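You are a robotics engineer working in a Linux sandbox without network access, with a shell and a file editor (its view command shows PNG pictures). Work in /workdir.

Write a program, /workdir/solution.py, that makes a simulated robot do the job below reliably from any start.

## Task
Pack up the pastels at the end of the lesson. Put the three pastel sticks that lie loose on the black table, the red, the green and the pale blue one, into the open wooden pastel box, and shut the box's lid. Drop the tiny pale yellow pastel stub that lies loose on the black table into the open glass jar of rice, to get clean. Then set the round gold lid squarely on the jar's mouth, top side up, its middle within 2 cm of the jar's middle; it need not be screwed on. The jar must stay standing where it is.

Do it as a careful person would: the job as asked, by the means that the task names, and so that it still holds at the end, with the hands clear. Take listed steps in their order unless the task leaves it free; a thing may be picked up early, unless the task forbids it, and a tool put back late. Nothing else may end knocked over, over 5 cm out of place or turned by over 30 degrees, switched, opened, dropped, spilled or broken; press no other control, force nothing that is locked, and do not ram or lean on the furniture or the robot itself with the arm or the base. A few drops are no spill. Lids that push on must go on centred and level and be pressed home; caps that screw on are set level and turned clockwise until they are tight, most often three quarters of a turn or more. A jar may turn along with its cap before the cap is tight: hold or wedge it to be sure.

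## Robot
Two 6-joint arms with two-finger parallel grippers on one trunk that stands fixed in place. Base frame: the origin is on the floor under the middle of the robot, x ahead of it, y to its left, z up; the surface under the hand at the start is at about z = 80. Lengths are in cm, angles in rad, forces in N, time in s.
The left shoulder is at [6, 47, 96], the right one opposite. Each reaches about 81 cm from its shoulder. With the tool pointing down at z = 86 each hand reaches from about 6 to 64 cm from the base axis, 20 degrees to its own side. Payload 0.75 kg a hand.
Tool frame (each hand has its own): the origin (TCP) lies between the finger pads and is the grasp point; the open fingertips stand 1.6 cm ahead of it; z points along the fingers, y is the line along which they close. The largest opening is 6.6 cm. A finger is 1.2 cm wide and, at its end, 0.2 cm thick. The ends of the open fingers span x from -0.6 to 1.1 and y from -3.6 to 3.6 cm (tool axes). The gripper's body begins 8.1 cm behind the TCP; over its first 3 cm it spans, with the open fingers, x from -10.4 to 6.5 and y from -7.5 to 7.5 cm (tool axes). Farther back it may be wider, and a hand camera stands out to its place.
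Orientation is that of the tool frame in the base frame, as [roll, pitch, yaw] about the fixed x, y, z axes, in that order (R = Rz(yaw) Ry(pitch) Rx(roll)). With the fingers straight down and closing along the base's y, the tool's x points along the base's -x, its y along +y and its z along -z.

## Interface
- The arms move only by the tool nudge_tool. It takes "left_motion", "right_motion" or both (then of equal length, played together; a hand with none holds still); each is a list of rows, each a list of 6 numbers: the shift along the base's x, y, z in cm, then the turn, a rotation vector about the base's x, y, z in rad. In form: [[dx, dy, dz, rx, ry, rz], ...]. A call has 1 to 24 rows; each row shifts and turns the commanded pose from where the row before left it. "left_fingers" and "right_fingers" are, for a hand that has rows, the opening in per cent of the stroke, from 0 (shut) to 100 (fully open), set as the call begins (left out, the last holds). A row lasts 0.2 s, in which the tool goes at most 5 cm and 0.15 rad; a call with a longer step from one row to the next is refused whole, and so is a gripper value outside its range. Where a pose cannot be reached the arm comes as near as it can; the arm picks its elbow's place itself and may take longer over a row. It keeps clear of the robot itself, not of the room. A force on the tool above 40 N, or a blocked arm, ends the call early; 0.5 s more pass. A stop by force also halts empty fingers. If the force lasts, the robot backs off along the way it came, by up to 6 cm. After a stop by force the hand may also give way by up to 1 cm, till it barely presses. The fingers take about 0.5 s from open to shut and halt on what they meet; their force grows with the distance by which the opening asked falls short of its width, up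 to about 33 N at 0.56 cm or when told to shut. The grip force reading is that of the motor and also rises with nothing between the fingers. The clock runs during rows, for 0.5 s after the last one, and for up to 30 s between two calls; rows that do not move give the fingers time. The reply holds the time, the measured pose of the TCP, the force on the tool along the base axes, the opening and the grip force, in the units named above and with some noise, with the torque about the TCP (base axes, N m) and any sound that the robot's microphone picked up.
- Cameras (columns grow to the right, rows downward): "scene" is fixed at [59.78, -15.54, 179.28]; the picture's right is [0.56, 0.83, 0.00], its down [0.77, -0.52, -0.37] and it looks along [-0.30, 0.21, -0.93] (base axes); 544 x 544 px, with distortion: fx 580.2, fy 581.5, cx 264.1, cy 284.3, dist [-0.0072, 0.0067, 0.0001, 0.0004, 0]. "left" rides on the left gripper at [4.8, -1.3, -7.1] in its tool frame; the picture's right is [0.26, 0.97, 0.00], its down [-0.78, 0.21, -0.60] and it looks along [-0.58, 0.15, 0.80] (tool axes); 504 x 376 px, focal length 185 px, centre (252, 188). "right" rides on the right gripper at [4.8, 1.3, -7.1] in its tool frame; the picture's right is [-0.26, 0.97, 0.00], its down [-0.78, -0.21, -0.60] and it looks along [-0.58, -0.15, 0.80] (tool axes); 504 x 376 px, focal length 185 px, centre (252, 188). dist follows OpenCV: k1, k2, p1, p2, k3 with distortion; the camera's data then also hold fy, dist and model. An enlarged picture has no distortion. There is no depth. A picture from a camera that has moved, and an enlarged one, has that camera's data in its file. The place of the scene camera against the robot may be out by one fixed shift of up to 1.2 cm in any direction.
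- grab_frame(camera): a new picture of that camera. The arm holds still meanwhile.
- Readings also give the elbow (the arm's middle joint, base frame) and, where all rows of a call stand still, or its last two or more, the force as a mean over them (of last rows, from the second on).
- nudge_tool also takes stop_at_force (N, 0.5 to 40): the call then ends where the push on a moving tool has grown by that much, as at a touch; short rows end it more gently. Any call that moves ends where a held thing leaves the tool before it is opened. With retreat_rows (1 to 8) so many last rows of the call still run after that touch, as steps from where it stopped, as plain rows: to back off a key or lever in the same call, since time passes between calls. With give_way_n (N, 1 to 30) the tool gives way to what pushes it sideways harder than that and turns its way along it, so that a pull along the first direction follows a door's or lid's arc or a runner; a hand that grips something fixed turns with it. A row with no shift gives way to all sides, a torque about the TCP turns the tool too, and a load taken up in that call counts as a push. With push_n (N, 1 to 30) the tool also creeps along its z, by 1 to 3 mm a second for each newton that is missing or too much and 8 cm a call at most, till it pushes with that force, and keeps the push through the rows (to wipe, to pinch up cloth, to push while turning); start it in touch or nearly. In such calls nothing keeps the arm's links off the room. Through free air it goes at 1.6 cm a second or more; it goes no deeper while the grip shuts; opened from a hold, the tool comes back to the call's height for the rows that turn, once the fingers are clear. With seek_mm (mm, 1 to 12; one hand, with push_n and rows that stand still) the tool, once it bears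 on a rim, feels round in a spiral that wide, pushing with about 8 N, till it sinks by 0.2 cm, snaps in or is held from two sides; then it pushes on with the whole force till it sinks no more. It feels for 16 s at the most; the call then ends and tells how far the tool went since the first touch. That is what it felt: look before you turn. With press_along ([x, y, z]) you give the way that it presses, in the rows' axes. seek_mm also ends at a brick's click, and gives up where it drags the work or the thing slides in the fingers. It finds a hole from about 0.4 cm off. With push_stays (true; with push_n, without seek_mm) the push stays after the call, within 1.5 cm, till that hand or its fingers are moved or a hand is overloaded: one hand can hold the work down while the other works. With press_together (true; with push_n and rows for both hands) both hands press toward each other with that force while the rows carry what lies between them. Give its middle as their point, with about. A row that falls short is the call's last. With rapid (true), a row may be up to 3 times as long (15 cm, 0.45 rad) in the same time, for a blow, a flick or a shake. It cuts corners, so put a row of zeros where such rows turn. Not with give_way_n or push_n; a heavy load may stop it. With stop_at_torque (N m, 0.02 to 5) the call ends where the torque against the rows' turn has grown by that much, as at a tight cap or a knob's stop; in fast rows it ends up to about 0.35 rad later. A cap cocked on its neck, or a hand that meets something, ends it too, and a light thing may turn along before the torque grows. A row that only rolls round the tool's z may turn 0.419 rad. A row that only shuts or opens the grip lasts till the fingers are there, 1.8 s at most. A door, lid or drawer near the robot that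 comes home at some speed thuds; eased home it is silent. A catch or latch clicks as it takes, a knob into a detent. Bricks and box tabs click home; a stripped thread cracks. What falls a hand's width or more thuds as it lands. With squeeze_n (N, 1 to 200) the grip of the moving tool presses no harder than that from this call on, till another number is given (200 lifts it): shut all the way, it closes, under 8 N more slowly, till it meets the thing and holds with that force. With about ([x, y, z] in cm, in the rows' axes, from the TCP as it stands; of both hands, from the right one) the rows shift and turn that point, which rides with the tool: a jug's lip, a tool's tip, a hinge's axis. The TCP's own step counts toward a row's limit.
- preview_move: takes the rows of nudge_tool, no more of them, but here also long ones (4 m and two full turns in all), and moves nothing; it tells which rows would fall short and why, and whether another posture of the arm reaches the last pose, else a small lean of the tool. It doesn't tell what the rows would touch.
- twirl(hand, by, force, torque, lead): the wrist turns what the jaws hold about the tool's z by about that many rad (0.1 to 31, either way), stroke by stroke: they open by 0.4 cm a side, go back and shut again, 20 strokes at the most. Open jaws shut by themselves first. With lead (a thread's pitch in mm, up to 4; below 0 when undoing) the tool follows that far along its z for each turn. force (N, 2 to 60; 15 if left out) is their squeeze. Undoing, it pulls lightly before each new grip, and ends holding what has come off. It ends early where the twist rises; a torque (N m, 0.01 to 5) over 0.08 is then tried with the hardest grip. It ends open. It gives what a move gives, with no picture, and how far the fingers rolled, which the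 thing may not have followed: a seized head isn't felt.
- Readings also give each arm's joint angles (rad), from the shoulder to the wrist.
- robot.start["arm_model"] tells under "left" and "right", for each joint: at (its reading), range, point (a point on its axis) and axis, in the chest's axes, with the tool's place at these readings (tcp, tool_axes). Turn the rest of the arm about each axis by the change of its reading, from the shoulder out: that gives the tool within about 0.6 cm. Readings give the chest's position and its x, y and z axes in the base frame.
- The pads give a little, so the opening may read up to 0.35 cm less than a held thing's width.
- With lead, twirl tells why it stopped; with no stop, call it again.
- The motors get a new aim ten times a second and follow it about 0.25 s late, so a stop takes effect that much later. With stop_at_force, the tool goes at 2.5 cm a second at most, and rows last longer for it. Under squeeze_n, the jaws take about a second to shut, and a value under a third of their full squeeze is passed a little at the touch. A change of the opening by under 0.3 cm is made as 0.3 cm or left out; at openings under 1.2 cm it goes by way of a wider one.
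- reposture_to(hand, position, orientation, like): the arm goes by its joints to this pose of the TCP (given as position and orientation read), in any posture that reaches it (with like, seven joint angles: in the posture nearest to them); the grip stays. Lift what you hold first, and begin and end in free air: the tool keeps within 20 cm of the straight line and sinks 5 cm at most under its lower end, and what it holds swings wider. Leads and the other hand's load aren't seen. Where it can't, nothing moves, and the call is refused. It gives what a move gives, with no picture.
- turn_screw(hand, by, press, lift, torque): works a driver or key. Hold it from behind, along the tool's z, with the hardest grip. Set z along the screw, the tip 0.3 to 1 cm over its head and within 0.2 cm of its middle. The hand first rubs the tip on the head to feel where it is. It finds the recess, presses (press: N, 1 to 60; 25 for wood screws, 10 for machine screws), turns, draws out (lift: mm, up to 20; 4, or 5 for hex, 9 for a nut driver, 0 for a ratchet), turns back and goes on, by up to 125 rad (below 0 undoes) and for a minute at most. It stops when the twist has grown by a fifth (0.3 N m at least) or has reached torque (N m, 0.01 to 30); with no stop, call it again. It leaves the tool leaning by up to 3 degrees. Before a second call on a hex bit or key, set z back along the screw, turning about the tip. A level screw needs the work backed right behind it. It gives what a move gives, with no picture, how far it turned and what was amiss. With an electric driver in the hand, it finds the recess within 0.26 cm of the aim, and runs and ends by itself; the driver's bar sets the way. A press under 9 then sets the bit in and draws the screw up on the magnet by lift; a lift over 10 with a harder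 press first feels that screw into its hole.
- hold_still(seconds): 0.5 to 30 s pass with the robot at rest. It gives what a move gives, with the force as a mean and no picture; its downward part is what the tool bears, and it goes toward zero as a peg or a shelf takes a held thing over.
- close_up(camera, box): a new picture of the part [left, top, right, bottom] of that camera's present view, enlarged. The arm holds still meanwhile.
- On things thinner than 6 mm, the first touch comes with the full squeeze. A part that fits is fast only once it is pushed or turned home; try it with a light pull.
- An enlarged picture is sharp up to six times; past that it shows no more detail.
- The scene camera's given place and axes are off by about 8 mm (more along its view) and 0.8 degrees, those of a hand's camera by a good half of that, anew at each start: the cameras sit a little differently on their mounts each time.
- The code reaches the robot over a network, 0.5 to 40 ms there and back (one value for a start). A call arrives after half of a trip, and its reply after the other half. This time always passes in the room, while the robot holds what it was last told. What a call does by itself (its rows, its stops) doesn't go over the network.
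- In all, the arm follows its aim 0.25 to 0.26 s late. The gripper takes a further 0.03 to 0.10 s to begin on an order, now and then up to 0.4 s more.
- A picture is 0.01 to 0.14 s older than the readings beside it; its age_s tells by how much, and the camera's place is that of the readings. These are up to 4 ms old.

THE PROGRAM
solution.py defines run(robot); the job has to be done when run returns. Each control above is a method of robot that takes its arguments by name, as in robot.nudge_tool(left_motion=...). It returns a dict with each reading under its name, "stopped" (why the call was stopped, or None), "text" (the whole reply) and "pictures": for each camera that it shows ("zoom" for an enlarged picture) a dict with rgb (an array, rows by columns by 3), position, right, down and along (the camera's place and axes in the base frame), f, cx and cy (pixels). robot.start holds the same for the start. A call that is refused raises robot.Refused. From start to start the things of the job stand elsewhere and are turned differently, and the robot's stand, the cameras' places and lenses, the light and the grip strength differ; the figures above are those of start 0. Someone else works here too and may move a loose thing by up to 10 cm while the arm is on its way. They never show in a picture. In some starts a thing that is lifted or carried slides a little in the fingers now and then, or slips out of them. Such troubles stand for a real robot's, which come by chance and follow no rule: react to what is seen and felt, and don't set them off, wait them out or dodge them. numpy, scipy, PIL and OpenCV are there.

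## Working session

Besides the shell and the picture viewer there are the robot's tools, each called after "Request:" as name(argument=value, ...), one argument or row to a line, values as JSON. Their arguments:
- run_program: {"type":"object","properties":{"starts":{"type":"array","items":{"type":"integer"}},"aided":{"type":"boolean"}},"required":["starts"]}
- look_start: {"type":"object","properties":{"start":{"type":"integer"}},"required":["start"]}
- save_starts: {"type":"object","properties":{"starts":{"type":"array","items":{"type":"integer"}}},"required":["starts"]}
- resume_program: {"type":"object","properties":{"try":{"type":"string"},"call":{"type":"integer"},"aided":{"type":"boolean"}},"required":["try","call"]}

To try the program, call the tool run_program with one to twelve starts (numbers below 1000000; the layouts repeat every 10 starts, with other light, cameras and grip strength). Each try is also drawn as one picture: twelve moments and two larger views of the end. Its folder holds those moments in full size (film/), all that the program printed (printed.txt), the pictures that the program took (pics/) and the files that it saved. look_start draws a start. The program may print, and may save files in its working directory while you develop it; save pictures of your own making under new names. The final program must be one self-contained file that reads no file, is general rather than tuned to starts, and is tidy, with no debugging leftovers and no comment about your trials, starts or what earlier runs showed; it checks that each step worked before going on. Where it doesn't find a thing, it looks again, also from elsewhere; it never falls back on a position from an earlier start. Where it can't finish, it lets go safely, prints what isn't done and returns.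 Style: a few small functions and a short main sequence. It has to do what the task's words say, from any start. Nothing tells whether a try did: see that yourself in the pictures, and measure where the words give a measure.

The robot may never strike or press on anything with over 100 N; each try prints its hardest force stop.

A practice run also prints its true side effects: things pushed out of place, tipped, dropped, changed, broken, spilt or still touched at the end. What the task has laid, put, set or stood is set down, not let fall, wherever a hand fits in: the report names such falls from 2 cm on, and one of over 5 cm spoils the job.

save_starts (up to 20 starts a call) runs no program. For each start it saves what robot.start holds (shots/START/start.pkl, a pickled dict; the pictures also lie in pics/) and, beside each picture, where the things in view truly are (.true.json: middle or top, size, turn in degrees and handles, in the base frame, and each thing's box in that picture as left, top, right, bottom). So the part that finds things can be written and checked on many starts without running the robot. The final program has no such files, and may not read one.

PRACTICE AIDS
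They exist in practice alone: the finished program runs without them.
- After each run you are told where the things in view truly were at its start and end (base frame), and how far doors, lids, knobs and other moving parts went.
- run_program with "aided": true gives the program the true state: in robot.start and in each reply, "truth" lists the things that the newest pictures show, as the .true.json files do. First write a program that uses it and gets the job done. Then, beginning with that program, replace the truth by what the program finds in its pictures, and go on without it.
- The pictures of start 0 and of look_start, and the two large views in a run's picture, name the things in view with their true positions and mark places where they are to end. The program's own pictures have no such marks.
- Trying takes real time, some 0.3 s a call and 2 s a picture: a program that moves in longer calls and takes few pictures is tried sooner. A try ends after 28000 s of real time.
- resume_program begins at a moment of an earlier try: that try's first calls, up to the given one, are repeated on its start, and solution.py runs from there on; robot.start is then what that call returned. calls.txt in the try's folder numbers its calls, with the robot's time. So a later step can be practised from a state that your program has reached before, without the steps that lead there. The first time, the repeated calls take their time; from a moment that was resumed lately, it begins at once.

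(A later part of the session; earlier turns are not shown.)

```bash
cd /workdir && cat src/e_arm.py src/f_scene.py
```

```text
# ---------------------------------------------------------------- the arms

SIDES = {"left": 1, "right": -1}
TIP = np.array([0.35, 0.0, 1.57])
FULL_OPENING = 6.6
JOINTS = [0, 1, 3, 4, 5, 6]
FRICTION_LAG = np.array([0.002, 0.016, 0.006, 0.002, 0.002, 0.002])

Pose = namedtuple("Pose", "tip axes")


def facing(yaw, pitch=0.0):
    """Tool axes with the hand camera behind the fingers, which lean forward by pitch."""
    return turn("z", yaw) @ turn("y", -pitch) @ np.diag([-1.0, 1.0, -1.0])


def raised(pose, height):
    return Pose(pose.tip + height * UP, pose.axes)


def finger_edges(opening):
    """The straight edges of both fingers, from the point between their tips, in tool axes."""
    back, across = np.linspace(0.15, 3.8, 10), np.linspace(-0.4, 0.4, 10)
    inner = opening / 2 + 0.03 + 0.095 * back
    one = np.array([np.c_[0.5 + 0.2 * back, inner, -back],
                    np.c_[-0.5 - 0.345 * back, inner, -back],
                    np.c_[0.5 + 0.2 * back, inner + 0.145 + 0.34 * back, -back],
                    np.c_[across, 0 * across + opening / 2 + 0.03, 0 * across]])
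    return np.concatenate([one, one * [1, -1, 1]])


def solid(*spans, step=2.2):
    """Points that fill a block, given by its span along each axis."""
    return lattice(*[np.linspace(a, b, int((b - a) / step) + 2) for a, b in spans]).reshape(-1, 3)


def finger_points(opening):
    """Points on the outside of both fingers, from the point between their tips, in tool axes."""
    across, side, back = solid((0, 1), (-1, 1), (0, 5), step=0.5).T
    return np.c_[0.5 + 0.2 * back - across * (1 + 0.545 * back), side * (opening / 2 + 0.17 + 0.435 * back), -back]


def hand_points(opening):
    """Points on the hand above its fingertips, from the point between the tips, in tool axes."""
    side = opening / 2 + 2.3
    blocks = [((-3.3, 2.4), (-side, side), (-8.7, -5.0)), ((-2.6, 2.0), (-7.5, 7.5), (-11.4, -8.7)),
              ((-4.2, 3.0), (-3.5, 3.5), (-25.0, -9.7)), ((-11.6, -4.2), (-2.6, 2.6), (-15.0, -10.8)),
              ((2.0, 6.2), (-2.5, 2.5), (-10.7, -8.6))]
    return np.concatenate([solid(*spans) for spans in blocks])


class Arm:
    """One arm, moved by the true pose of the point between its fingertips."""

    def __init__(self, robot, side):
        self.robot, self.side, self.reply = robot, side, robot.start
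        self.model = robot.start["arm_model"][side]
        self.chest = np.array(robot.start["chest position"])
        self.limits = np.array(self.model["range"])[JOINTS] + [0.08, -0.08]
        self.lag = np.zeros(6)
        self.error_turn, self.error_shift = np.eye(3), np.zeros(3)
        camera, read = View(robot.start["pictures"][side]), self.pose()
        self.mount = camera.moved((camera.place - read.tip) @ read.axes, read.axes.T @ camera.axes)
        self.placed, self.load, self.finger_views = False, [], []
        self.rest = Pose(np.array([24.0, 42.0 * SIDES[side], 109.0]), facing(0))

    def reading(self, name):
        return self.reply[f"{self.side}_{name}"]

    def opening(self):
        return self.reading("grip_width")

    def pose(self):
        axes = Rotation.from_euler("xyz", self.reading("orientation")).as_matrix()
        return self.true_pose(self.reading("position") + axes @ TIP, axes)

    def true_pose(self, tip, axes):
        return Pose(tip + self.error_shift, self.error_turn @ axes)

    def forward(self, joints):
        """Tool point and axes as the readings would give them, and their rates by the joints."""
        axes, origin, lines = np.eye(3), self.chest, []
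        for angle, i in zip(joints, JOINTS):
            axis, point = np.array(self.model["axis"][i]), np.array(self.model["point"][i])
            lines.append((axes @ axis, origin + axes @ point))
            bend = cv2.Rodrigues(axis * (angle - self.model["at"][i]))[0]
            origin, axes = origin + axes @ (point - bend @ point), axes @ bend
        point, (ways, pivots) = origin + axes @ self.model["tcp"], np.swapaxes(lines, 0, 1)
        return point, axes @ np.transpose(self.model["tool_axes"]), np.c_[np.cross(ways, point - pivots), ways].T

    def pose_at(self, joints):
        point, axes, _ = self.forward(joints)
        return self.true_pose(point + axes @ TIP, axes)

    def solve(self, pose, joints=None):
        """Joint angles for a pose, near the given ones or else with the elbow up; None if out of reach."""
        axes = self.error_turn.T @ pose.axes
        point, fresh = pose.tip - self.error_shift - axes @ TIP, joints is None
        if fresh:
            waist = np.arctan2(*(point - self.chest - self.model["point"][0])[1::-1]) * self.model["axis"][0][2]
            heading = np.arctan2(-axes[1, 0], -axes[0, 0]) * self.model["axis"][0][2]
            joints = np.array([waist, 0.3, 1.5, 0, 1.2, waist - heading])
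        for _ in range(30):
            at, at_axes, rates = self.forward(joints)
            miss = np.r_[point - at, cv2.Rodrigues(axes @ at_axes.T)[0].ravel()]
            if abs(miss).max() < 1e-4:
                if fresh:
                    joints[5] = (joints[5] + np.pi) % (2 * np.pi) - np.pi
                fits = (joints > self.limits[:, 0]) & (joints < self.limits[:, 1])
                return joints if fits.all() and joints[2] > 0.4 and joints[4] > 0.2 else None
            step = np.linalg.lstsq(rates, miss, rcond=None)[0]
            joints = joints + step * min(1, 0.4 / abs(step).max())
        return None

    def joints(self):
        read = np.array(self.reading("joint angles"))[JOINTS]
        exact = self.solve(self.pose(), read)
        return read if exact is None else exact

    def send(self, rows, **options):
        self.reply = self.robot.nudge_tool(**{f"{self.side}_motion": rows}, **options)
        if 'ound' in self.reply['text'] or self.reply['stopped']: log('   TEXT', self.reply['stopped'], [l for l in self.reply['text'].splitlines() if 'ound' in l])
        return self.reply["stopped"]

    def follow(self, path):
        """Go through these joint angles, leading each joint by what its friction holds it back."""
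        at = self.joints()
        for first in range(0, len(path), 12):
            aims, last, lag = [at + self.lag], at, self.lag
            for joints in path[first:first + 12]:
                lag = np.where(abs(joints - last) > 0.0012, np.sign(joints - last) * FRICTION_LAG, lag)
                aims.append(joints + lag)
                last = joints
            poses, rows = [self.forward(aim)[:2] for aim in aims], []
            for (p, a), (q, b) in zip(poses, poses[1:]):
                row = np.r_[q - p, rotation_between(a, b)]
                parts = 1 + (np.linalg.norm(row[:3]) > 4.9 or np.linalg.norm(row[3:]) > 0.145)
                rows += [(row / parts).tolist()] * parts
            stopped = self.send(rows)
            self.lag, at = (lag, last) if first + 12 < len(path) and not stopped else (
                np.clip(aims[-1] - self.joints(), -FRICTION_LAG, FRICTION_LAG), None)
            if stopped:
                raise Trouble(f"the {self.side} arm was stopped: {stopped}")

    def line(self, start, joints, goal, step):
        """Joint angles along the straight line between two poses; None if out of reach."""
        spin, path = rotation_between(start.axes, goal.axes), []
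        count = int(max(np.linalg.norm(goal.tip - start.tip) / step, np.linalg.norm(spin) / 0.1)) + 1
        for f in np.arange(1, count + 1) / count:
            axes = Rotation.from_rotvec(f * spin).as_matrix() @ start.axes
            joints = self.solve(Pose(start.tip + f * (goal.tip - start.tip), axes), joints)
            if joints is None:
                return None
            path.append(joints)
        return path

    def move(self, goal, step=1.5, within=None, tries=6):
        """Go straight to a pose; with within, correct until the tips are that near. Returns the miss."""
        for _ in range(tries):
            path = self.line(self.pose(), self.joints(), goal, step)
            if path is None:
                raise Trouble(f"the {self.side} arm cannot reach {goal.tip.round(1)}")
            self.follow(path)
            miss = self.pose().tip - goal.tip
            log('   move', goal.tip, 'err', miss, np.degrees(rotation_between(goal.axes, self.pose().axes)), self.reading('wrist_force'))
            if within is None or np.linalg.norm(miss * [1, 1, 0.5]) < within:
                break
        return miss

    def route(self, goal, height):
        """Joint angles that go up to a height, across, and down to the goal; None if out of reach."""
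        start, joints, end = self.pose(), self.joints(), self.solve(goal)
        if end is None:
            return None
        up = self.line(start, joints, raised(start, max(0, height - start.tip[2])), 2.5)
        down = self.line(goal, end, raised(goal, max(0, height - goal.tip[2])), 2.5)
        if up is None or down is None:
            return None
        count = int(np.max(abs(down[-1] - up[-1]) / [0.05, 0.06, 0.07, 0.12, 0.12, 0.14])) + 2
        return up + list(np.linspace(up[-1], down[-1], count)[1:-1]) + down[::-1] + [end]

    def travel(self, goal, obstacles):
        """Go to a pose in free air by the lowest route that keeps clear of the obstacles."""
        body = np.concatenate([hand_points(self.opening()), finger_points(self.opening())] + self.load)
        best = (0.3, None)
        for height in TABLE + np.arange(4.5, 30, 1.5):
            path = self.route(goal, height)
            if path is not None:
                gaps = [clearance(self.pose_at(joints), body, obstacles) for joints in path]
                gap = min(gaps) - min(0, gaps[0] - 2, gaps[-1] - 2)
                best = max(best, (gap, path), key=lambda option: option[0])
                if gap > 1.8:
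                    break
        if best[1] is None:
            raise Trouble(f"the {self.side} arm has no clear way to {goal.tip.round(1)}")
        log('  travel', self.side, 't', self.reply['time'], goal.tip, 'height', height, 'gap', best[0], 'rows', len(best[1]))
        self.follow(best[1])
        self.move(goal)

    def grip(self, opening, force=12):
        options = {f"{self.side}_fingers": min(100, 100 * opening / FULL_OPENING), "squeeze_n": force}
        self.send([[0] * 6] * (6 if opening == 0 else 2), **options)
        log('   grip', self.side, opening, '->', self.opening(), self.reading('finger_force'))

    def view(self, box=None):
        """A picture, enlarged to box if given, with the fingers and their load masked out."""
        view, pose = View(take_picture(self.robot, self.side, box), self.mount.place, self.mount.axes), self.pose()
        half = self.opening() / 2
        parts = [np.array([(x, s * (half + y), z) for z, xs, ys in ((0.1, (-0.7, 0.7), (-0.15, 0.35)),
                                                                   (-6, (-3.3, 2.2), (0.3, 3.0)))
                           for x in xs for y in ys]) for s in (-1, 1)]
        for part in parts + self.load:
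            cv2.fillConvexPoly(view.clear, cv2.convexHull(np.int32(view.pixels(part))), 0)
        return view.moved(pose.tip + pose.axes @ view.place, pose.axes @ view.axes)

    def close_up(self, centre, half):
        """An enlarged view of what lies within half of centre."""
        pose = self.pose()
        return self.view(zoom_box(self.mount, (centre - pose.tip) @ pose.axes, half))

    def finger_view(self):
        return View(take_picture(self.robot, self.side, [132, 100, 372, 279]), self.mount.place, self.mount.axes)

    def calibrate(self):
        """Find how the camera sits on the hand from views of the fully open fingers."""
        edges, views = finger_edges(self.opening()), self.finger_views + [self.finger_view()]
        offset, support = fit_edges(views, lambda tries: edges + tries[:, None, None], [0, 0, 0], [1.7] * 3, 31)
        log('calibrate', self.side, offset, support)
        if support < 0.2:
            raise Trouble(f"the {self.side} camera does not show its fingers")
        self.mount.place = self.mount.place - offset

    def look(self, chart):
        """Take a picture and learn from it where the hand truly is; returns the placed view."""
        view = chart.place(self.view(), not self.placed)
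        if view is None:
            raise Trouble(f"the {self.side} camera's picture does not match the table")
        pose, axes = self.pose(), view.axes @ self.mount.axes.T
        self.error_turn = axes @ pose.axes.T @ self.error_turn
        self.error_shift = self.error_shift + view.place - axes @ self.mount.place - pose.tip
        self.placed = True
        log('  look', self.side, self.pose().tip, 'shift', self.error_shift, 'turn', np.degrees(Rotation.from_matrix(self.error_turn).as_rotvec()), 'area', round(view.dbg))
        return view


def take_picture(robot, camera, box=None):
    if box is None:
        return robot.grab_frame(camera=camera)["pictures"][camera]
    return robot.close_up(camera=camera, box=box)["pictures"]["zoom"]


def zoom_box(view, centre, half):
    """The part of a view that shows what lies within half of centre."""
    size = np.array(view.rgb.shape[1::-1])
    half = size / size.min() * min(size.min() / 2, half * view.focal[0] / ((centre - view.place) @ view.axes[:, 2]))
    middle = np.clip(view.pixels(centre), half, size - half)
    return np.int32(np.r_[middle - half, middle + half].round()).tolist()


def clearance(pose, points, obstacles):
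    """The least distance from these points of the hand to any obstacle."""
    world = pose.tip + points @ pose.axes.T
    return min(distance(world).min() for distance in obstacles)


def beyond(excess):
    """Signed distance to a solid, from how far a point lies outside it along each of its axes."""
    return np.linalg.norm(np.maximum(excess, 0), axis=-1) + np.minimum(excess.max(-1), 0)


def block(centre, axes, half):
    return lambda points: beyond(abs((points - centre) @ axes) - half)


def post(centre, radius, height):
    return lambda points: beyond(np.c_[np.linalg.norm(points[:, :2] - centre[:2], axis=1) - radius,
                                       points[:, 2] - TABLE - height])


# ---------------------------------------------------------------- the scene

class Scene:
    """The fixed camera, its height put right by the box's known size, and the map that it gives."""

    def __init__(self, robot):
        self.robot, self.whole = robot, View(take_picture(robot, "scene"))
        rough = rough_box(self.whole)
        view = self.zoom(rough.origin, 17)
        box, scale, _ = fit_box(view, rough)
        place = at_height(view.place, TABLE + (view.place[2] - TABLE) / scale)
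        self.whole = self.whole.moved(place, self.whole.axes)
        rough = Box(*(place + (box.origin - place) / scale)[:2], box.yaw)
        self.box, scale, support = fit_box(view.moved(place, view.axes), rough)
        log('box', self.box.origin, self.box.yaw, 'cam', place, scale, support)
        if support < 0.5:
            raise Trouble("the pastel box is not to be seen")
        self.box_view = view.moved(place, view.axes)
        self.box.empty = [slot for slot in SLOTS if slot_looks(self.box_view, self.box, slot)[0]]
        self.views = self.survey()
        self.chart = Map(self.box, self.views)

    def zoom(self, centre, half):
        """An enlarged view of what lies within half of centre."""
        return View(take_picture(self.robot, "scene", zoom_box(self.whole, centre, half)), self.whole.place)

    def survey(self):
        return [self.zoom(self.box.to_world([x, y, 0]), 17) for x in (-12, 9) for y in (-36, -12, 12, 36)]
```

```bash
cd /workdir && cat src/g_find.py src/h_job.py src/i_steps.py src/z_main.py dev/log.py dev/data.py dev/fake.py
```

```text
# ---------------------------------------------------------------- finding things

Find = namedtuple("Find", "doubt centre yaw")
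Pastel = namedtuple("Pastel", "length tint")

PASTELS = {"red stick": Pastel(5.35, (0.95, -0.28)), "green stick": Pastel(5.3, (-0.4, -0.67)),
           "blue stick": Pastel(3.8, (-0.15, 0.03)), "stub": Pastel(2.05, (0.04, -0.16))}
SLOTS = list(itertools.product((-1, 1), range(-3, 4)))


def disc(radius, cell=CELL):
    return cv2.getStructuringElement(cv2.MORPH_ELLIPSE, (2 * int(radius / cell) + 1,) * 2)


def tint_of(colours):
    """How much redder and bluer than green these colours are on the whole."""
    level = np.log(colours.reshape(-1, 3).mean(0) + 10)
    return level[[0, 2]] - level[1]


def open_table(box, ground):
    x, y, _ = np.moveaxis(box.to_local(ground), -1, 0)
    return (x > -19) & ((abs(x) > BOX_HALF[0]) | (abs(y) > BOX_HALF[1]))


def surest(finds, limit):
    return min((find for find in finds if find.doubt < limit), key=lambda find: find.doubt, default=None)


def pastel_finds(view, box, pastel):
    """Small bright things on the dark table, rated by how unlike this pastel they look."""
    ground = view.ground(TABLE + PASTEL_RADIUS)
    rgb, seen = view.sample(ground)
    level = blur(np.log(rgb.max(2) + 10), 1)
    contrast = cv2.morphologyEx(level, cv2.MORPH_TOPHAT, disc(1.3))
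    hidden, table = cv2.dilate(np.uint8(~seen), disc(0.15)) > 0, open_table(box, ground)
    for rank, threshold in enumerate((0.4, 0.6, 0.85)):
        mask = cv2.morphologyEx(np.uint8(table & (contrast > threshold)), cv2.MORPH_OPEN, disc(0.35))
        count, labels, stats, _ = cv2.connectedComponentsWithStats(mask)
        for i in range(1, count):
            spot = labels == i
            if 1.5 < stats[i, cv2.CC_STAT_AREA] * CELL ** 2 < 13 and not hidden[spot].any():
                around = cv2.dilate(np.uint8(spot), disc(0.9)) > cv2.dilate(np.uint8(spot), disc(0.3))
                lift = np.median(level[spot]) - level[around & table & seen]
                variances, ways = np.linalg.eigh(np.cov(ground[spot][:, :2].T))
                centre = ground[spot].mean(0)
                slant = abs((centre - view.place)[:2] @ ways / (view.place - centre)[2])
                size = [1.45 * np.hypot(1, slant[0]), pastel.length + 1.1 * (np.hypot(1, 1.3 * slant[1]) - 1)]
                misfit = np.r_[(np.sqrt(12 * variances) - size) / ([0.2, 0.25] + 0.15 * slant),
                               (tint_of(rgb[spot]) - pastel.tint) / (0.1 + 0.12 * np.abs(pastel.tint).max()),
                               min(0, np.median(lift) - 0.7) / 0.15, np.mean(lift < 0.3) / 0.06, rank * 0.7]
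                view.misfits = getattr(view, 'misfits', []) + [(misfit, slant, np.sqrt(12 * variances) - size, tint_of(rgb[spot]))]  # dbg
                yield Find((misfit ** 2).sum(), centre, np.degrees(np.arctan2(*ways[::-1, 1])))


def circles(centres, z, radii):
    """Level circles, counter-clockwise, for each centre and each radius."""
    angles = np.linspace(0, 2 * np.pi, 48)
    unit = np.c_[np.cos(angles), np.sin(angles), 0 * angles]
    return np.insert(centres, 2, z, axis=1)[:, None, None] + np.multiply.outer(radii, unit)


def fit_circles(view, centre, z, radii, signed):
    best, support = fit_edges([view], lambda tries: circles(tries, z, radii), centre[:2], [0.9] * 2, 31, signed, 1.3)
    return Find(1 - support, at_height(best, z), 0.0)


def round_spots(view, box, z, grainy):
    """The middles of bright discs of a lid's size that are grainy, or else smooth."""
    cell = 0.12
    ground = view.ground(z, cell)
    rgb, seen = view.sample(ground)
    level, usable = np.log(rgb[..., :2].mean(2) + 10), seen & open_table(box, ground)
    grain = cv2.medianBlur(blur(abs(level - blur(level, 1.5)), 1), 5)
    marked = usable & (blur(level, 2) > np.percentile(level[seen], 25) + 0.5) & ((grain > 0.025) == grainy)
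    inner, outer = np.float32(disc(2.5, cell)), np.float32(disc(5.0, cell))
    cv2.circle(outer, (len(outer) // 2,) * 2, int(3.5 / cell), 0, -1)
    score = np.subtract(*(cv2.filter2D(np.float32(marked), -1, kernel / kernel.sum()) for kernel in (inner, outer)))
    score = blur(score, 3)
    peaks = (score > 0.5) & (score == cv2.dilate(score, disc(3, cell)))
    view.dbg = score[peaks]
    return ground[peaks]


def find_thing(name, views, box):
    """Where the thing stands on the table, or None."""
    if name == "lid":
        return surest((fit_circles(view, spot, TABLE + LID_HEIGHT, [LID_RADIUS - 0.03], True)
                       for view in views for spot in round_spots(view, box, TABLE + LID_HEIGHT, False)), 0.35)
    if name == "jar":
        return surest((fit_circles(view, spot, TABLE + RING_HEIGHT, RING_RADII, False)
                       for view in views for spot in round_spots(view, box, TABLE + RICE_HEIGHT, True)), 0.56)
    return surest((find for view in views for find in pastel_finds(view, box, PASTELS[name])), 11)


def slot_looks(view, box, slot):
    """Whether a slot shows its dusty floor rather than a smooth stick, and its tint."""
    strip = lattice(np.arange(-1.0, 1.0, 0.06), np.arange(-0.3, 0.3, 0.06), [PASTEL_RADIUS])[:, :, 0]
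    rgb = view.sample(box.slot_floor(slot) + strip @ box.axes.T)[0]
    level = np.log(rgb.mean(2) + 10)
    grain = np.median(abs(level - cv2.blur(level, (1, 9))).mean(1))
    view.dbg = grain
    return grain > 0.025, tint_of(rgb)


# ---------------------------------------------------------------- taking things

Grasp = namedtuple("Grasp", "arm heading pitch opening")
Handling = namedtuple("Handling", "half depth force openings pitches")

HANDLING = {name: Handling((pastel.length / 2, 0.73, 0.68), 0.15, 12, (3.2, 2.7, 2.3), (25, 35, 15))
            for name, pastel in PASTELS.items()}
HANDLING["stub"] = HANDLING["stub"]._replace(pitches=(0, 15, -15, 25, -25, 35))
HANDLING["lid"] = Handling((3.05, 3.05, 0.75), 0.4, 15, (FULL_OPENING,), (0, 15, -15, 25, -25, 35))


def holding_pose(name, foot, heading, pitch):
    """The pose in which the fingers hold a thing that rests on the point foot."""
    return Pose(foot + (HANDLING[name].depth + 0.5 * abs(np.sin(np.radians(pitch)))) * UP, facing(heading, pitch))


class Table:
    """The arms, the scene, and where each loose thing was last seen."""

    def __init__(self, robot):
        self.arms = {side: Arm(robot, side) for side in SIDES}
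        for arm in self.arms.values():
            arm.finger_views.append(arm.finger_view())
            arm.move(arm.rest, step=4)
            arm.finger_views.append(arm.finger_view())
        self.scene = Scene(robot)
        dump('box', self.scene.box_view, box=self.scene.box.__dict__)
        self.box, self.chart, self.busy = self.scene.box, self.scene.chart, None
        self.things = {name: find_thing(name, self.scene.views, self.box) for name in [*HANDLING, "jar"]}
        for k, v in self.things.items(): log('found', k, v and self.box.to_local(v.centre), v and v.yaw, v and v.doubt)

    def obstacles(self, without=None):
        box = self.box
        solids = [block(box.to_world([0, 0, 0]), box.axes, [*BOX_HALF, BOX_HEIGHT]),
                  block(box.cover_point(box.opening, COVER_LENGTH / 2 + 0.3, 0, COVER_THICKNESS / 2),
                        box.axes @ turn("y", box.opening), [COVER_LENGTH / 2 + 0.3, BOX_HALF[1], COVER_THICKNESS / 2])]
        for name, find in self.things.items():
            if find is None or name == without:
                continue
            if name in PASTELS:
                solids.append(block(find.centre, turn("z", find.yaw), HANDLING[name].half))
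            else:
                solids.append(post(find.centre, JAR_RADIUS if name == "jar" else LID_RADIUS,
                                   JAR_HEIGHT if name == "jar" else find.centre[2] - TABLE))
        return solids

    def park(self):
        if self.busy:
            self.busy.travel(self.busy.rest, self.obstacles())
        self.busy = None

    def use(self, arm):
        """Get the other arm out of the way; on first use, find out where this one truly is."""
        if arm is not self.busy:
            self.park()
        self.busy = arm
        if not arm.placed:
            arm.travel(Pose(self.box.to_world([-7, 27 * SIDES[arm.side], 19]), facing(0)), self.obstacles())
            arm.calibrate()
            arm.look(self.chart)
        return arm

    def look_for(self, name):
        """Where the busy hand's camera sees the thing now."""
        arm, expected = self.busy, self.things[name]
        whole = arm.look(self.chart)
        near = arm.close_up(expected.centre, 7)
        dump(name, near, box=self.box.__dict__, name=name, expected=tuple(expected))
        dump('whole', whole, box=self.box.__dict__, name=name, expected=tuple(expected))
        find = find_thing(name, [near], self.box) or find_thing(name, [whole], self.box)
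        if find is None:
            raise Trouble(f"the {name} is not where it was seen")
        log('  seen', name, find.centre - expected.centre, find.yaw, find.doubt)
        self.things[name] = find
        return find

    def plan(self, name, goal):
        """The roomiest way to take a thing such that the same arm can bring it to goal(arm, pitch)."""
        find, handling, others = self.things[name], HANDLING[name], self.obstacles(name)
        floor = [block(at_height(find.centre, 0), np.eye(3), [200, 200, TABLE])]
        headings = find.yaw + np.arange(0, 360, {"lid": 15, "stub": 90}.get(name, 180))
        options = []
        for arm, (rank, pitch) in itertools.product(self.arms.values(), enumerate(handling.pitches)):
            for heading in headings if goal(arm, pitch) else []:
                pose = holding_pose(name, at_height(find.centre, TABLE), heading, pitch)
                joints = arm.solve(pose)
                if joints is None or arm.solve(raised(pose, 7)) is None:
                    continue
                endwise = name == "stub" and abs(np.sin(np.radians(heading - find.yaw))) > 0.5
                for opening in np.array(handling.openings) + 0.6 * endwise:
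                    room = min(clearance(pose, finger_points(opening), others) / 0.6,
                               clearance(pose, hand_points(opening), others + floor) / 1.8)
                    cost = (rank + 2 * endwise + 2 * (max(handling.openings) + 0.6 * endwise - opening)
                            + 0.3 * joints[5] ** 2 + 2 * max(0, 1.0 - joints[2]) + 12 * max(0, 1 - room))
                    if room > 0.1:
                        options.append((cost, Grasp(arm, heading, pitch, opening)))
        if not options:
            raise Trouble(f"no hand can get at the {name}")
        cost, grasp = min(options, key=lambda option: option[0])
        log('plan', name, grasp.arm.side, *grasp[1:], 'cost', cost, len(options))
        return grasp

    def approach(self, name, grasp):
        """Close in on the thing, looking at each stop; the pose to take it in, or None if it has moved."""
        arm, find, heading = self.use(grasp.arm), self.things[name], grasp.heading
        arm.grip(grasp.opening)
        pose = holding_pose(name, at_height(find.centre, TABLE), heading, grasp.pitch)
        arm.travel(raised(pose, 6), self.obstacles())
        for height in (2.2, 1.5):
            before, find = find, self.look_for(name)
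            twist = (find.yaw - before.yaw + 90) % 180 - 90
            if np.linalg.norm(find.centre - before.centre) > 1 or abs(twist) > 20:
                return None
            heading += twist
            pose = holding_pose(name, at_height(find.centre, TABLE), heading, grasp.pitch)
            arm.move(raised(pose, height), within=0.13)
        return pose

    def pick(self, name, goal):
        """Take a thing off the table; returns the grasp that holds it."""
        if self.things[name] is None:
            raise Trouble(f"the {name} is not to be seen")
        for _ in range(4):
            grasp = self.plan(name, goal)
            pose = self.approach(name, grasp)
            if pose:
                break
        else:
            raise Trouble(f"the {name} does not keep its place")
        arm, find, half = grasp.arm, self.things[name], np.array(HANDLING[name].half)
        if arm.move(pose, step=0.5, within=0.15, tries=3)[2] > 0.4:
            raise Trouble(f"the fingers do not get down beside the {name}")
        arm.grip(0, HANDLING[name].force)
        if not 2 * half[1] - 0.5 < arm.opening() < grasp.opening - 0.25:
            raise Trouble(f"the fingers missed the {name}")
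        outline = solid(*np.c_[-half, half], step=1.0) @ turn("z", find.yaw).T + at_height(find.centre, TABLE + half[2])
        arm.load, self.things[name] = [(outline - arm.pose().tip) @ arm.pose().axes], None
        arm.move(raised(pose, 3.5))
        return grasp


# ---------------------------------------------------------------- the steps

def reachable(arm, poses):
    """The first of these poses that the arm can reach, also from above; or None."""
    return next((pose for pose in poses
                 if arm.solve(pose) is not None and arm.solve(raised(pose, 4.5)) is not None), None)


def release(arm, extra):
    arm.load = []
    arm.grip(arm.opening() + extra)
    arm.move(raised(arm.pose(), 5))


def pack_stick(table, name):
    box = table.box
    slot = min(box.empty, key=lambda slot: np.linalg.norm(
        slot_looks(table.scene.box_view, box, slot)[1] - PASTELS[name].tint))
    log('SLOT', name, slot, box.empty)

    def goal(arm, pitch):
        pose = holding_pose(name, box.slot_floor(slot), box.yaw, pitch)
        return clearance(pose, hand_points(2), table.obstacles()) > 1.2 and reachable(arm, [pose])

    grasp = table.pick(name, goal)
    arm, pose = grasp.arm, goal(grasp.arm, grasp.pitch)
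    dump('held', arm.close_up(arm.pose().tip, 5), pose=tuple(arm.pose()), name=name, box=box.__dict__)
    arm.travel(raised(pose, 3.4), table.obstacles())
    arm.look(table.chart)
    arm.move(raised(pose, 1.7), within=0.15)
    arm.look(table.chart)
    arm.move(raised(pose, 0.9), within=0.13)
    arm.move(pose, step=0.5, within=0.15, tries=2)
    release(arm, 0.55)
    arm.look(table.chart)
    view = arm.close_up(box.slot_floor(slot), 6)
    dump('slot', view, box=box.__dict__, slot=slot, name=name)
    log('LOOKS', slot_looks(view, box, slot), 1000 * view.dbg)
    box.empty.remove(slot)


def shut_box(table):
    box, arm = table.box, table.use(table.arms["left"])

    def pushing(opening, side=10.5, out=0.0):
        tip = box.cover_point(opening, 14.7, side, COVER_THICKNESS + out)
        return Pose(tip, facing(box.yaw - 80, np.interp(opening, [0, 100], [15, 55])))

    arm.grip(0)
    arm.travel(pushing(box.opening, 17, 3), table.obstacles())
    arm.move(pushing(box.opening, 10.5, 3))
    for opening in (104, 95, 85, 75, 65, 55, 45, 35, 25, 15, 8, 4, 0):
        arm.move(pushing(opening, out=0.1), step=1.0)
        if opening in (65, 35): take_picture(arm.robot, "scene")
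    arm.move(pushing(0, out=-0.7), step=0.4)
    box.opening = 0
    arm.move(pushing(0, out=5))
    arm.look(table.chart)


def over_mouth(table, name, arm, pitch, height):
    foot = at_height(table.things["jar"].centre, TABLE + JAR_HEIGHT + height)
    outward = np.degrees(np.arctan2(*(foot - arm.chest - arm.model["point"][0])[1::-1]))
    poses = [holding_pose(name, foot, outward + spin, pitch) for spin in (0, 45, -45, 90, -90, 135, -135)]
    return reachable(arm, poses)


def drop_stub(table):
    grasp = table.pick("stub", lambda arm, pitch: over_mouth(table, "stub", arm, pitch, 0))
    arm = grasp.arm
    arm.travel(over_mouth(table, "stub", arm, grasp.pitch, 4), table.obstacles())
    table.look_for("jar")
    arm.move(over_mouth(table, "stub", arm, grasp.pitch, 0.8), within=0.2)
    arm.move(over_mouth(table, "stub", arm, grasp.pitch, -1.3), step=0.7)
    release(arm, 0.7)
    table.look_for("jar")


def cap_jar(table):
    grasp = table.pick("lid", lambda arm, pitch: over_mouth(table, "lid", arm, pitch, 0))
    arm = grasp.arm
    arm.travel(over_mouth(table, "lid", arm, grasp.pitch, 3), table.obstacles())
    arm.look(table.chart)
    arm.move(over_mouth(table, "lid", arm, grasp.pitch, 0.7), within=0.08)
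    arm.look(table.chart)
    dump('heldlid', arm.close_up(arm.pose().tip, 5), pose=tuple(arm.pose()), jar=table.things['jar'].centre)
    arm.move(over_mouth(table, "lid", arm, grasp.pitch, 0.3), within=0.08)
    for h in (-0.2, -0.7, -1.3):
        arm.move(over_mouth(table, "lid", arm, grasp.pitch, h), step=0.3)
    release(arm, 1)
    arm.look(table.chart)
    dump('capped', arm.close_up(arm.pose().tip - 5 * UP, 6), jar=table.things['jar'].centre)


def run(robot):
    table = Table(robot)
    for name in ("red stick", "green stick", "blue stick"):
        pack_stick(table, name)
    shut_box(table)
    drop_stub(table)
    cap_jar(table)
    table.park()
import pickle
np.set_printoptions(precision=2, suppress=True, linewidth=170)
def log(*a):
    print(*[round(float(x),2) if isinstance(x,(float,np.floating)) else x for x in a])


_n=[0]
def dump(tag, view, **kw):
    d=dict(view.__dict__); d['rgb']=np.uint8(view.rgb); d['clear']=np.uint8(view.clear); _n[0]+=1
    pickle.dump((d,kw),open('v%03d_%s.pkl'%(_n[0],tag.replace(' ','')),'wb'))


import sys,pickle,json,glob,time; sys.path[:0]=['dev','.']
from lib import *
from mont import mont
def obj(cls,d):
    o=cls.__new__(cls); o.__dict__.update(d)
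    if cls is View and 'clear' not in d: o.clear=np.ones(o.rgb.shape[:2],np.float32)
    return o
def load(s):
    f=glob.glob('runs/00[78]_start%d/log.pkl'%s)[0]; d=pickle.load(open(f,'rb'))
    box=obj(Box,d['box']); views=[obj(View,v) for v in d['views']]
    T={t['name']:t for t in json.load(open('shots/%d/pics/000_scene.true.json'%s))['things']}
    c0=np.array(T['wooden pastel box']['centre']); c0[2]=80
    for t in T.values(): t['w']=box.to_world(np.array(t['centre'])-c0)
    return box,views,T,d
def lv(f):
    d,kw=pickle.load(open(f,'rb')); d['rgb']=np.float32(d['rgb']); d['clear']=np.float32(d['clear'])
    if 'box' in kw: kw['box']=obj(Box,kw['box'])
    return obj(View,d),kw
from data import *
class FakeRobot:
    def __init__(s,k=0): s.start=pickle.load(open('shots/%d/start.pkl'%k,'rb'))
```

```bash
cd /workdir; ls runs; cat runs/011_start0/printed.txt | cut -c1-170 | tail -90; head -30 all.txt
```

```text
002_start0
003_start0
004_start0
005_start0
006_start0
007_start0
008_start1
008_start10
008_start11
008_start12
008_start2
008_start3
008_start4
008_start5
008_start6
008_start7
008_start8
008_start9
009_start0
010_start0
011_start0
  look left [42.55  2.86 85.1 ] shift [-1.13  1.03 -0.18] turn [ 2.21  0.55 -1.68] area 181
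LOOKS (np.False_, array([-0.46, -0.77], dtype=float32)) 11.49
SLOT blue stick (1, 3) [(1, 3)]
plan blue stick left 349.82 25 3.2 cost 0.79 12
   grip left 3.2 -> 3.15 0.0
  travel left t 87.2 [26.67 11.88 86.36] height 84.5 gap 2.87 rows 15
   move [26.67 11.88 86.36] err [ 0.06 -0.07  0.91] [-1.33 -0.49 -0.31] [2.0, -6.0, 3.2]
  look left [27.05 11.9  87.34] shift [-0.8   1.12 -0.1 ] turn [ 2.44  0.06 -1.91] area 255
  seen blue stick [ 0.31 -0.06 -0.  ] 171.92 0.33
   move [26.97 11.81 82.56] err [-0.11  0.33  0.13] [ 0.12 -0.28 -0.21] [0.6, -0.4, 5.5]
   move [26.97 11.81 82.56] err [-0.2   0.4  -0.35] [ 0.66  0.29 -0.19] [-5.0, 11.5, 3.9]
   move [26.97 11.81 82.56] err [ 0.1  -0.06 -0.06] [-0.02 -0.17  0.35] [-3.9, 12.6, 1.9]
  look left [27.05 11.78 82.48] shift [-0.82  1.15 -0.12] turn [ 2.28  0.01 -2.13] area 202
  seen blue stick [-0.06  0.02 -0.  ] 172.21 0.09
   move [26.91 11.83 81.86] err [ 0.02 -0.14  0.04] [-0.13 -0.23  0.04] [1.1, -1.9, 6.2]
   move [26.91 11.83 81.86] err [-0.09  0.04 -0.12] [ 0.21  0.03 -0.32] [3.0, -12.4, -4.2]
   move [26.91 11.83 80.36] err [-0.06  0.11  0.07] [ 0.38  0.12 -0.19] [-0.6, -2.6, 6.6]
   grip left 0 -> 1.34 10.0
   move [26.91 11.83 83.86] err [ 0.03 -0.04 -0.2 ] [0.12 0.14 0.15] [0.3, 0.7, -10.1]
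  travel left t 102.0 [42.68 13.67 84.56] height 84.5 gap 2.09 rows 9
   move [42.68 13.67 84.56] err [-0.01 -0.06 -0.05] [-0.2   0.27  0.11] [-3.1, 3.6, 2.6]
  look left [42.47 13.44 84.47] shift [-1.02  0.98 -0.17] turn [ 2.34  0.36 -1.79] area 202
   move [42.68 13.67 82.86] err [0.07 0.08 0.04] [ 0.09 -0.19  0.29] [1.8, -2.6, 5.1]
  look left [42.78 13.77 82.94] shift [-0.99  1.   -0.13] turn [ 2.44  0.5  -1.71] area 158
   move [42.68 13.67 82.06] err [0.05 0.04 0.12] [ 0.19 -0.15  0.03] [2.9, -1.4, 5.1]
   move [42.68 13.67 81.16] err [-0.04 -0.02  0.02] [ 0.19 -0.14 -0.09] [3.1, -1.6, 6.2]
   grip left 1.89 -> 1.76 0.1
   move [42.7  13.63 86.12] err [-0.14 -0.1  -0.57] [ 0.1   0.41 -0.11] [-0.6, -0.7, -9.1]
  look left [42.57 13.56 85.44] shift [-0.98  1.03 -0.23] turn [ 2.21  0.41 -1.87] area 218
LOOKS (np.False_, array([-0.15, -0.03], dtype=float32)) 9.11
   grip left 0 -> 0.0 16.0
  travel left t 113.8 [55.45 19.59 95.35] height 104.0 gap 2.27 rows 30
   move [55.45 19.59 95.35] err [-0.   -0.01 -1.07] [ 0.08  1.46 -0.1 ] [14.2, -4.1, -0.3]
   move [55.4  13.09 95.35] err [ 0.25  0.47 -0.55] [0.2  0.22 0.46] [-17.2, 9.4, 0.3]
   move [52.58 13.11 96.05] err [ 0.05 -0.33 -0.86] [0.57 0.42 0.33] [20.6, -6.9, -2.8]
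   move [50.35 13.13 96.7 ] err [ 0.01 -0.16  0.16] [-0.1  -0.03 -0.29] [18.0, -6.8, -2.7]
   move [47.79 13.15 96.99] err [-0.12 -0.07  0.22] [-0.22 -0.27 -0.2 ] [17.1, -7.0, -1.9]
   move [45.21 13.17 96.84] err [-0.13 -0.06  0.25] [ 0.08 -0.31 -0.43] [16.9, -7.4, -1.5]
   move [42.71 13.19 96.24] err [-0.09  0.02  0.29] [ 0.23 -0.41 -0.09] [14.8, -7.2, -3.1]
   move [40.34 13.21 95.22] err [-0.2  -0.14  0.51] [-0.01 -0.33 -0.34] [16.2, -8.9, -1.4]
   move [38.19 13.23 93.8 ] err [-0.09  0.01  0.56] [-0.23 -0.67 -0.18] [11.2, -7.9, -3.7]
   move [36.31 13.25 92.02] err [-0.11  0.1   0.4 ] [-0.2  -0.45 -0.13] [2.9, -2.3, 2.5]
   move [34.77 13.26 89.95] err [-0.31  0.21  0.15] [ 0.19 -0.25 -0.18] [0.8, 0.8, 5.5]
   move [33.62 13.27 87.65] err [-0.14 -0.14  0.13] [-0.1  -0.2  -0.19] [2.4, -0.6, 6.8]
   move [33.06 13.28 85.93] err [-0.2   0.04 -0.24] [ 0.28  0.35 -0.07] [-5.6, 7.0, 2.3]
   move [32.83 13.28 84.92] err [-0.26  0.1  -0.27] [0.43 0.16 0.  ] [-6.9, 7.4, 3.2]
   move [32.68 13.28 83.9 ] err [-0.19  0.05 -0.14] [ 0.02  0.21 -0.14] [-8.8, 11.0, 2.9]
   move [32.68 13.28 83.1 ] err [ 0.04 -0.16  0.65] [-0.31 -0.25 -0.03] [-11.3, 12.7, 11.8]
   move [32.68 13.28 88.8 ] err [ 0.16 -0.1  -0.84] [ 0.71 -0.07 -0.26] [0.5, -0.8, -9.7]
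  look left [32.55 13.08 87.92] shift [-1.26  0.92 -0.26] turn [ 0.96  0.06 -2.78] area 124
plan stub right 146.74 -25 3.2 cost 4.36 24
  travel left t 140.1 [ 24.  42. 109.] height 84.5 gap 3.99 rows 15
   move [ 24.  42. 109.] err [-0.13 -0.01  0.06] [0.24 0.26 0.52] [10.4, -4.0, 8.3]
  travel right t 4.5 [ 31.36 -24.21  99.  ] height 84.5 gap 8.46 rows 12
   move [ 31.36 -24.21  99.  ] err [0.13 0.16 0.1 ] [ 0.32 -0.11 -0.09] [-1.2, -2.4, -10.3]
calibrate right [-0.07 -0.23  0.17] 0.63
  look right [ 29.71 -22.48  99.22] shift [-1.78  1.57  0.12] turn [ 1.86 -1.1  -2.95] area 358
   grip right 3.2 -> 3.21 0.1
  travel right t 154.4 [ 32.29 -19.58  86.36] height 84.5 gap 2.48 rows 17
   move [ 32.29 -19.58  86.36] err [-0.16 -0.1  -0.39] [-1.15  0.61  0.39] [9.9, 12.8, -2.0]
  look right [ 31.61 -19.71  85.59] shift [-2.31  1.55 -0.26] turn [ 3.07 -0.6  -2.11] area 206
  seen stub [ 0.05 -0.01  0.  ] 142.18 0.64
   move [ 32.34 -19.6   82.56] err [-0.27 -0.08 -0.22] [-0.36 -0.03  0.68] [-9.0, -11.4, 3.9]
   move [ 32.34 -19.6   82.56] err [ 0.11  0.18 -0.07] [ 0.3  -0.4  -0.04] [-8.4, -13.6, 1.0]
   move [ 32.34 -19.6   82.56] err [ 0.06  0.01 -0.05] [-0.16  0.02 -0.04] [2.9, 5.6, -6.9]
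  look right [ 32.36 -19.59  82.43] shift [-2.34  1.54 -0.35] turn [ 3.03 -0.5  -2.  ] area 154
  seen stub [0.01 0.05 0.  ] 146.12 0.76
   move [ 32.35 -19.55  81.86] err [ 0.09 -0.04 -0.03] [ 0.04  0.63 -0.58] [8.1, 15.8, -6.1]
   move [ 32.35 -19.55  80.36] err [ 0.11 -0.2   0.19] [ 0.04 -0.65  0.48] [2.5, 1.7, 5.6]
   move [ 32.35 -19.55  80.36] err [-0.18 -0.32 -0.18] [-0.17  0.18  0.11] [-6.0, -13.1, 2.9]
   move [ 32.35 -19.55  80.36] err [-0.08 -0.07 -0.12] [-0.11  0.29 -0.06] [-6.8, -13.9, 2.5]
   grip right 0 -> 1.45 9.5
   move [ 32.35 -19.55  83.86] err [-0.15 -0.01 -0.36] [-0.24  0.37  0.04] [-0.4, -2.6, -10.7]
  travel right t 173.4 [ 40.95 -18.51  97.16] height 93.5 gap 2.17 rows 19
   move [ 40.95 -18.51  97.16] err [ 0.16  0.12 -0.81] [-0.98  0.65 -0.19] [16.6, 17.0, 5.3]
  look right [ 41.64 -18.81  96.25] shift [-1.8   1.13 -0.45] turn [ 2.18 -1.73 -1.91] area 315
Traceback (most recent call last):
  File "solution.py", line 1005, in run
    drop_stub(table)
    ~~~~~~~~~^^^^^^^
  File "solution.py", line 977, in drop_stub
    table.look_for("jar")
    ~~~~~~~~~~~~~~^^^^^^^
  File "solution.py", line 836, in look_for
    raise Trouble(f"the {name} is not where it was seen")
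<run_path>.Trouble: the jar is not where it was seen
--- start 0 [27.88, 8.04, 111.41] [26.57, -11.69, 111.41] [0.0, 0.01, 95.99] [ 59.78 -15.54 179.28]
   s scarlet pastel {'centre': [36.9, 20.1, 80.6], 'size': [5.4, 1.5, 1.3], 'yaw': 109.0}
   s wooden pastel box {'centre': [40.0, 2.0, 81.1], 'size': [27.0, 17.0, 2.2], 'yaw': -90.0}
   s leaf green pastel {'centre': [41.2, 33.3, 80.6], 'size': [5.4, 1.4, 1.3], 'yaw': 87.0}
   s sky blue pastel {'centre': [28.1, 11.0, 80.7], 'size': [3.8, 1.5, 1.3], 'yaw': 174.0}
   s pastel box lid {'centre': [51.9, 2.0, 90.5], 'handles': [[53.8, 2.0, 99.3]], 'axis': [0.0, 1.0, 0.0], 'pivot': [48.7, 2.0, 82.2], 'now': 104.0, 'shut_open': [0.0, 104.0]}
   s butter pastel stub {'centre': [34.0, -20.4, 80.7], 'size': [2.1, 1.5, 1.4], 'yaw': -31.0}
   s rice jar {'centre': [42.6, -19.3, 86.4], 'size': [7.2, 7.2, 12.8], 'yaw': -21.0}
   s jar lid {'centre': [40.0, -31.0, 80.7], 'size': [6.1, 6.1, 1.5], 'yaw': -90.0}
   s lemon pastel {'centre': [35.7, 9.4, 81.5], 'size': [4.4, 1.4, 1.3], 'yaw': 3.0}
   s gold pastel {'centre': [36.3, 5.5, 81.4], 'size': [4.5, 1.4, 1.3], 'yaw': 2.0}
   s white pastel {'centre': [36.0, 12.9, 81.5], 'size': [5.8, 1.5, 1.3], 'yaw': -1.0}
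   s ochre pastel {'centre': [36.0, 2.1, 81.5], 'size': [5.4, 1.5, 1.3], 'yaw': -1.0}
   s rose pastel {'centre': [35.8, -8.9, 81.4], 'size': [5.8, 1.4, 1.3], 'yaw': 1.0}
   s crimson pastel {'centre': [36.0, -5.2, 81.4], 'size': [5.5, 1.4, 1.3], 'yaw': 0.0}
   s cobalt pastel {'centre': [43.8, 9.2, 81.4], 'size': [2.9, 1.4, 1.3], 'yaw': 2.0}
   s turquoise pastel {'centre': [44.1, 5.6, 81.4], 'size': [4.3, 1.4, 1.3], 'yaw': -2.0}
--- start 1 [26.43, 12.06, 111.39] [26.67, -11.55, 111.36] [-0.01, -0.0, 96.01] [ 53.42  -5.15 181.48]
   s scarlet pastel {'centre': [31.6, 21.7, 80.6], 'size': [5.4, 1.5, 1.3], 'yaw': -32.0}
   s wooden pastel box {'centre': [40.0, 2.0, 81.1], 'size': [27.0, 17.0, 2.2], 'yaw': -90.0}
   s leaf green pastel {'centre': [47.4, 26.6, 80.6], 'size': [5.4, 1.4, 1.3], 'yaw': 82.0}
   s sky blue pastel {'centre': [29.1, 7.9, 80.7], 'size': [3.8, 1.5, 1.3], 'yaw': 96.0}
   s pastel box lid {'centre': [51.9, 2.0, 90.5], 'handles': [[53.8, 2.0, 99.3]], 'axis': [0.0, 1.0, 0.0], 'pivot': [48.7, 2.0, 82.2], 'now': 104.0, 'shut_open': [0.0, 104.0]}
   s butter pastel stub {'centre': [35.7, -24.7, 80.7], 'size': [2.1, 1.5, 1.4], 'yaw': -166.0}
   s rice jar {'centre': [38.7, -18.4, 86.4], 'size': [7.2, 7.2, 12.8], 'yaw': -8.0}
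   s jar lid {'centre': [40.0, -31.0, 80.7], 'size': [6.1, 6.1, 1.5], 'yaw': -90.0}
   s white pastel {'centre': [36.0, 12.9, 81.5], 'size': [5.8, 1.5, 1.3], 'yaw': -1.0}
   s lemon pastel {'centre': [35.7, 9.4, 81.5], 'size': [4.4, 1.4, 1.3], 'yaw': 3.0}
   s rose pastel {'centre': [35.8, -8.9, 81.4], 'size': [5.8, 1.4, 1.3], 'yaw': 1.0}
   s crimson pastel {'centre': [36.0, -5.2, 81.4], 'size': [5.5, 1.4, 1.3], 'yaw': 0.0}
```

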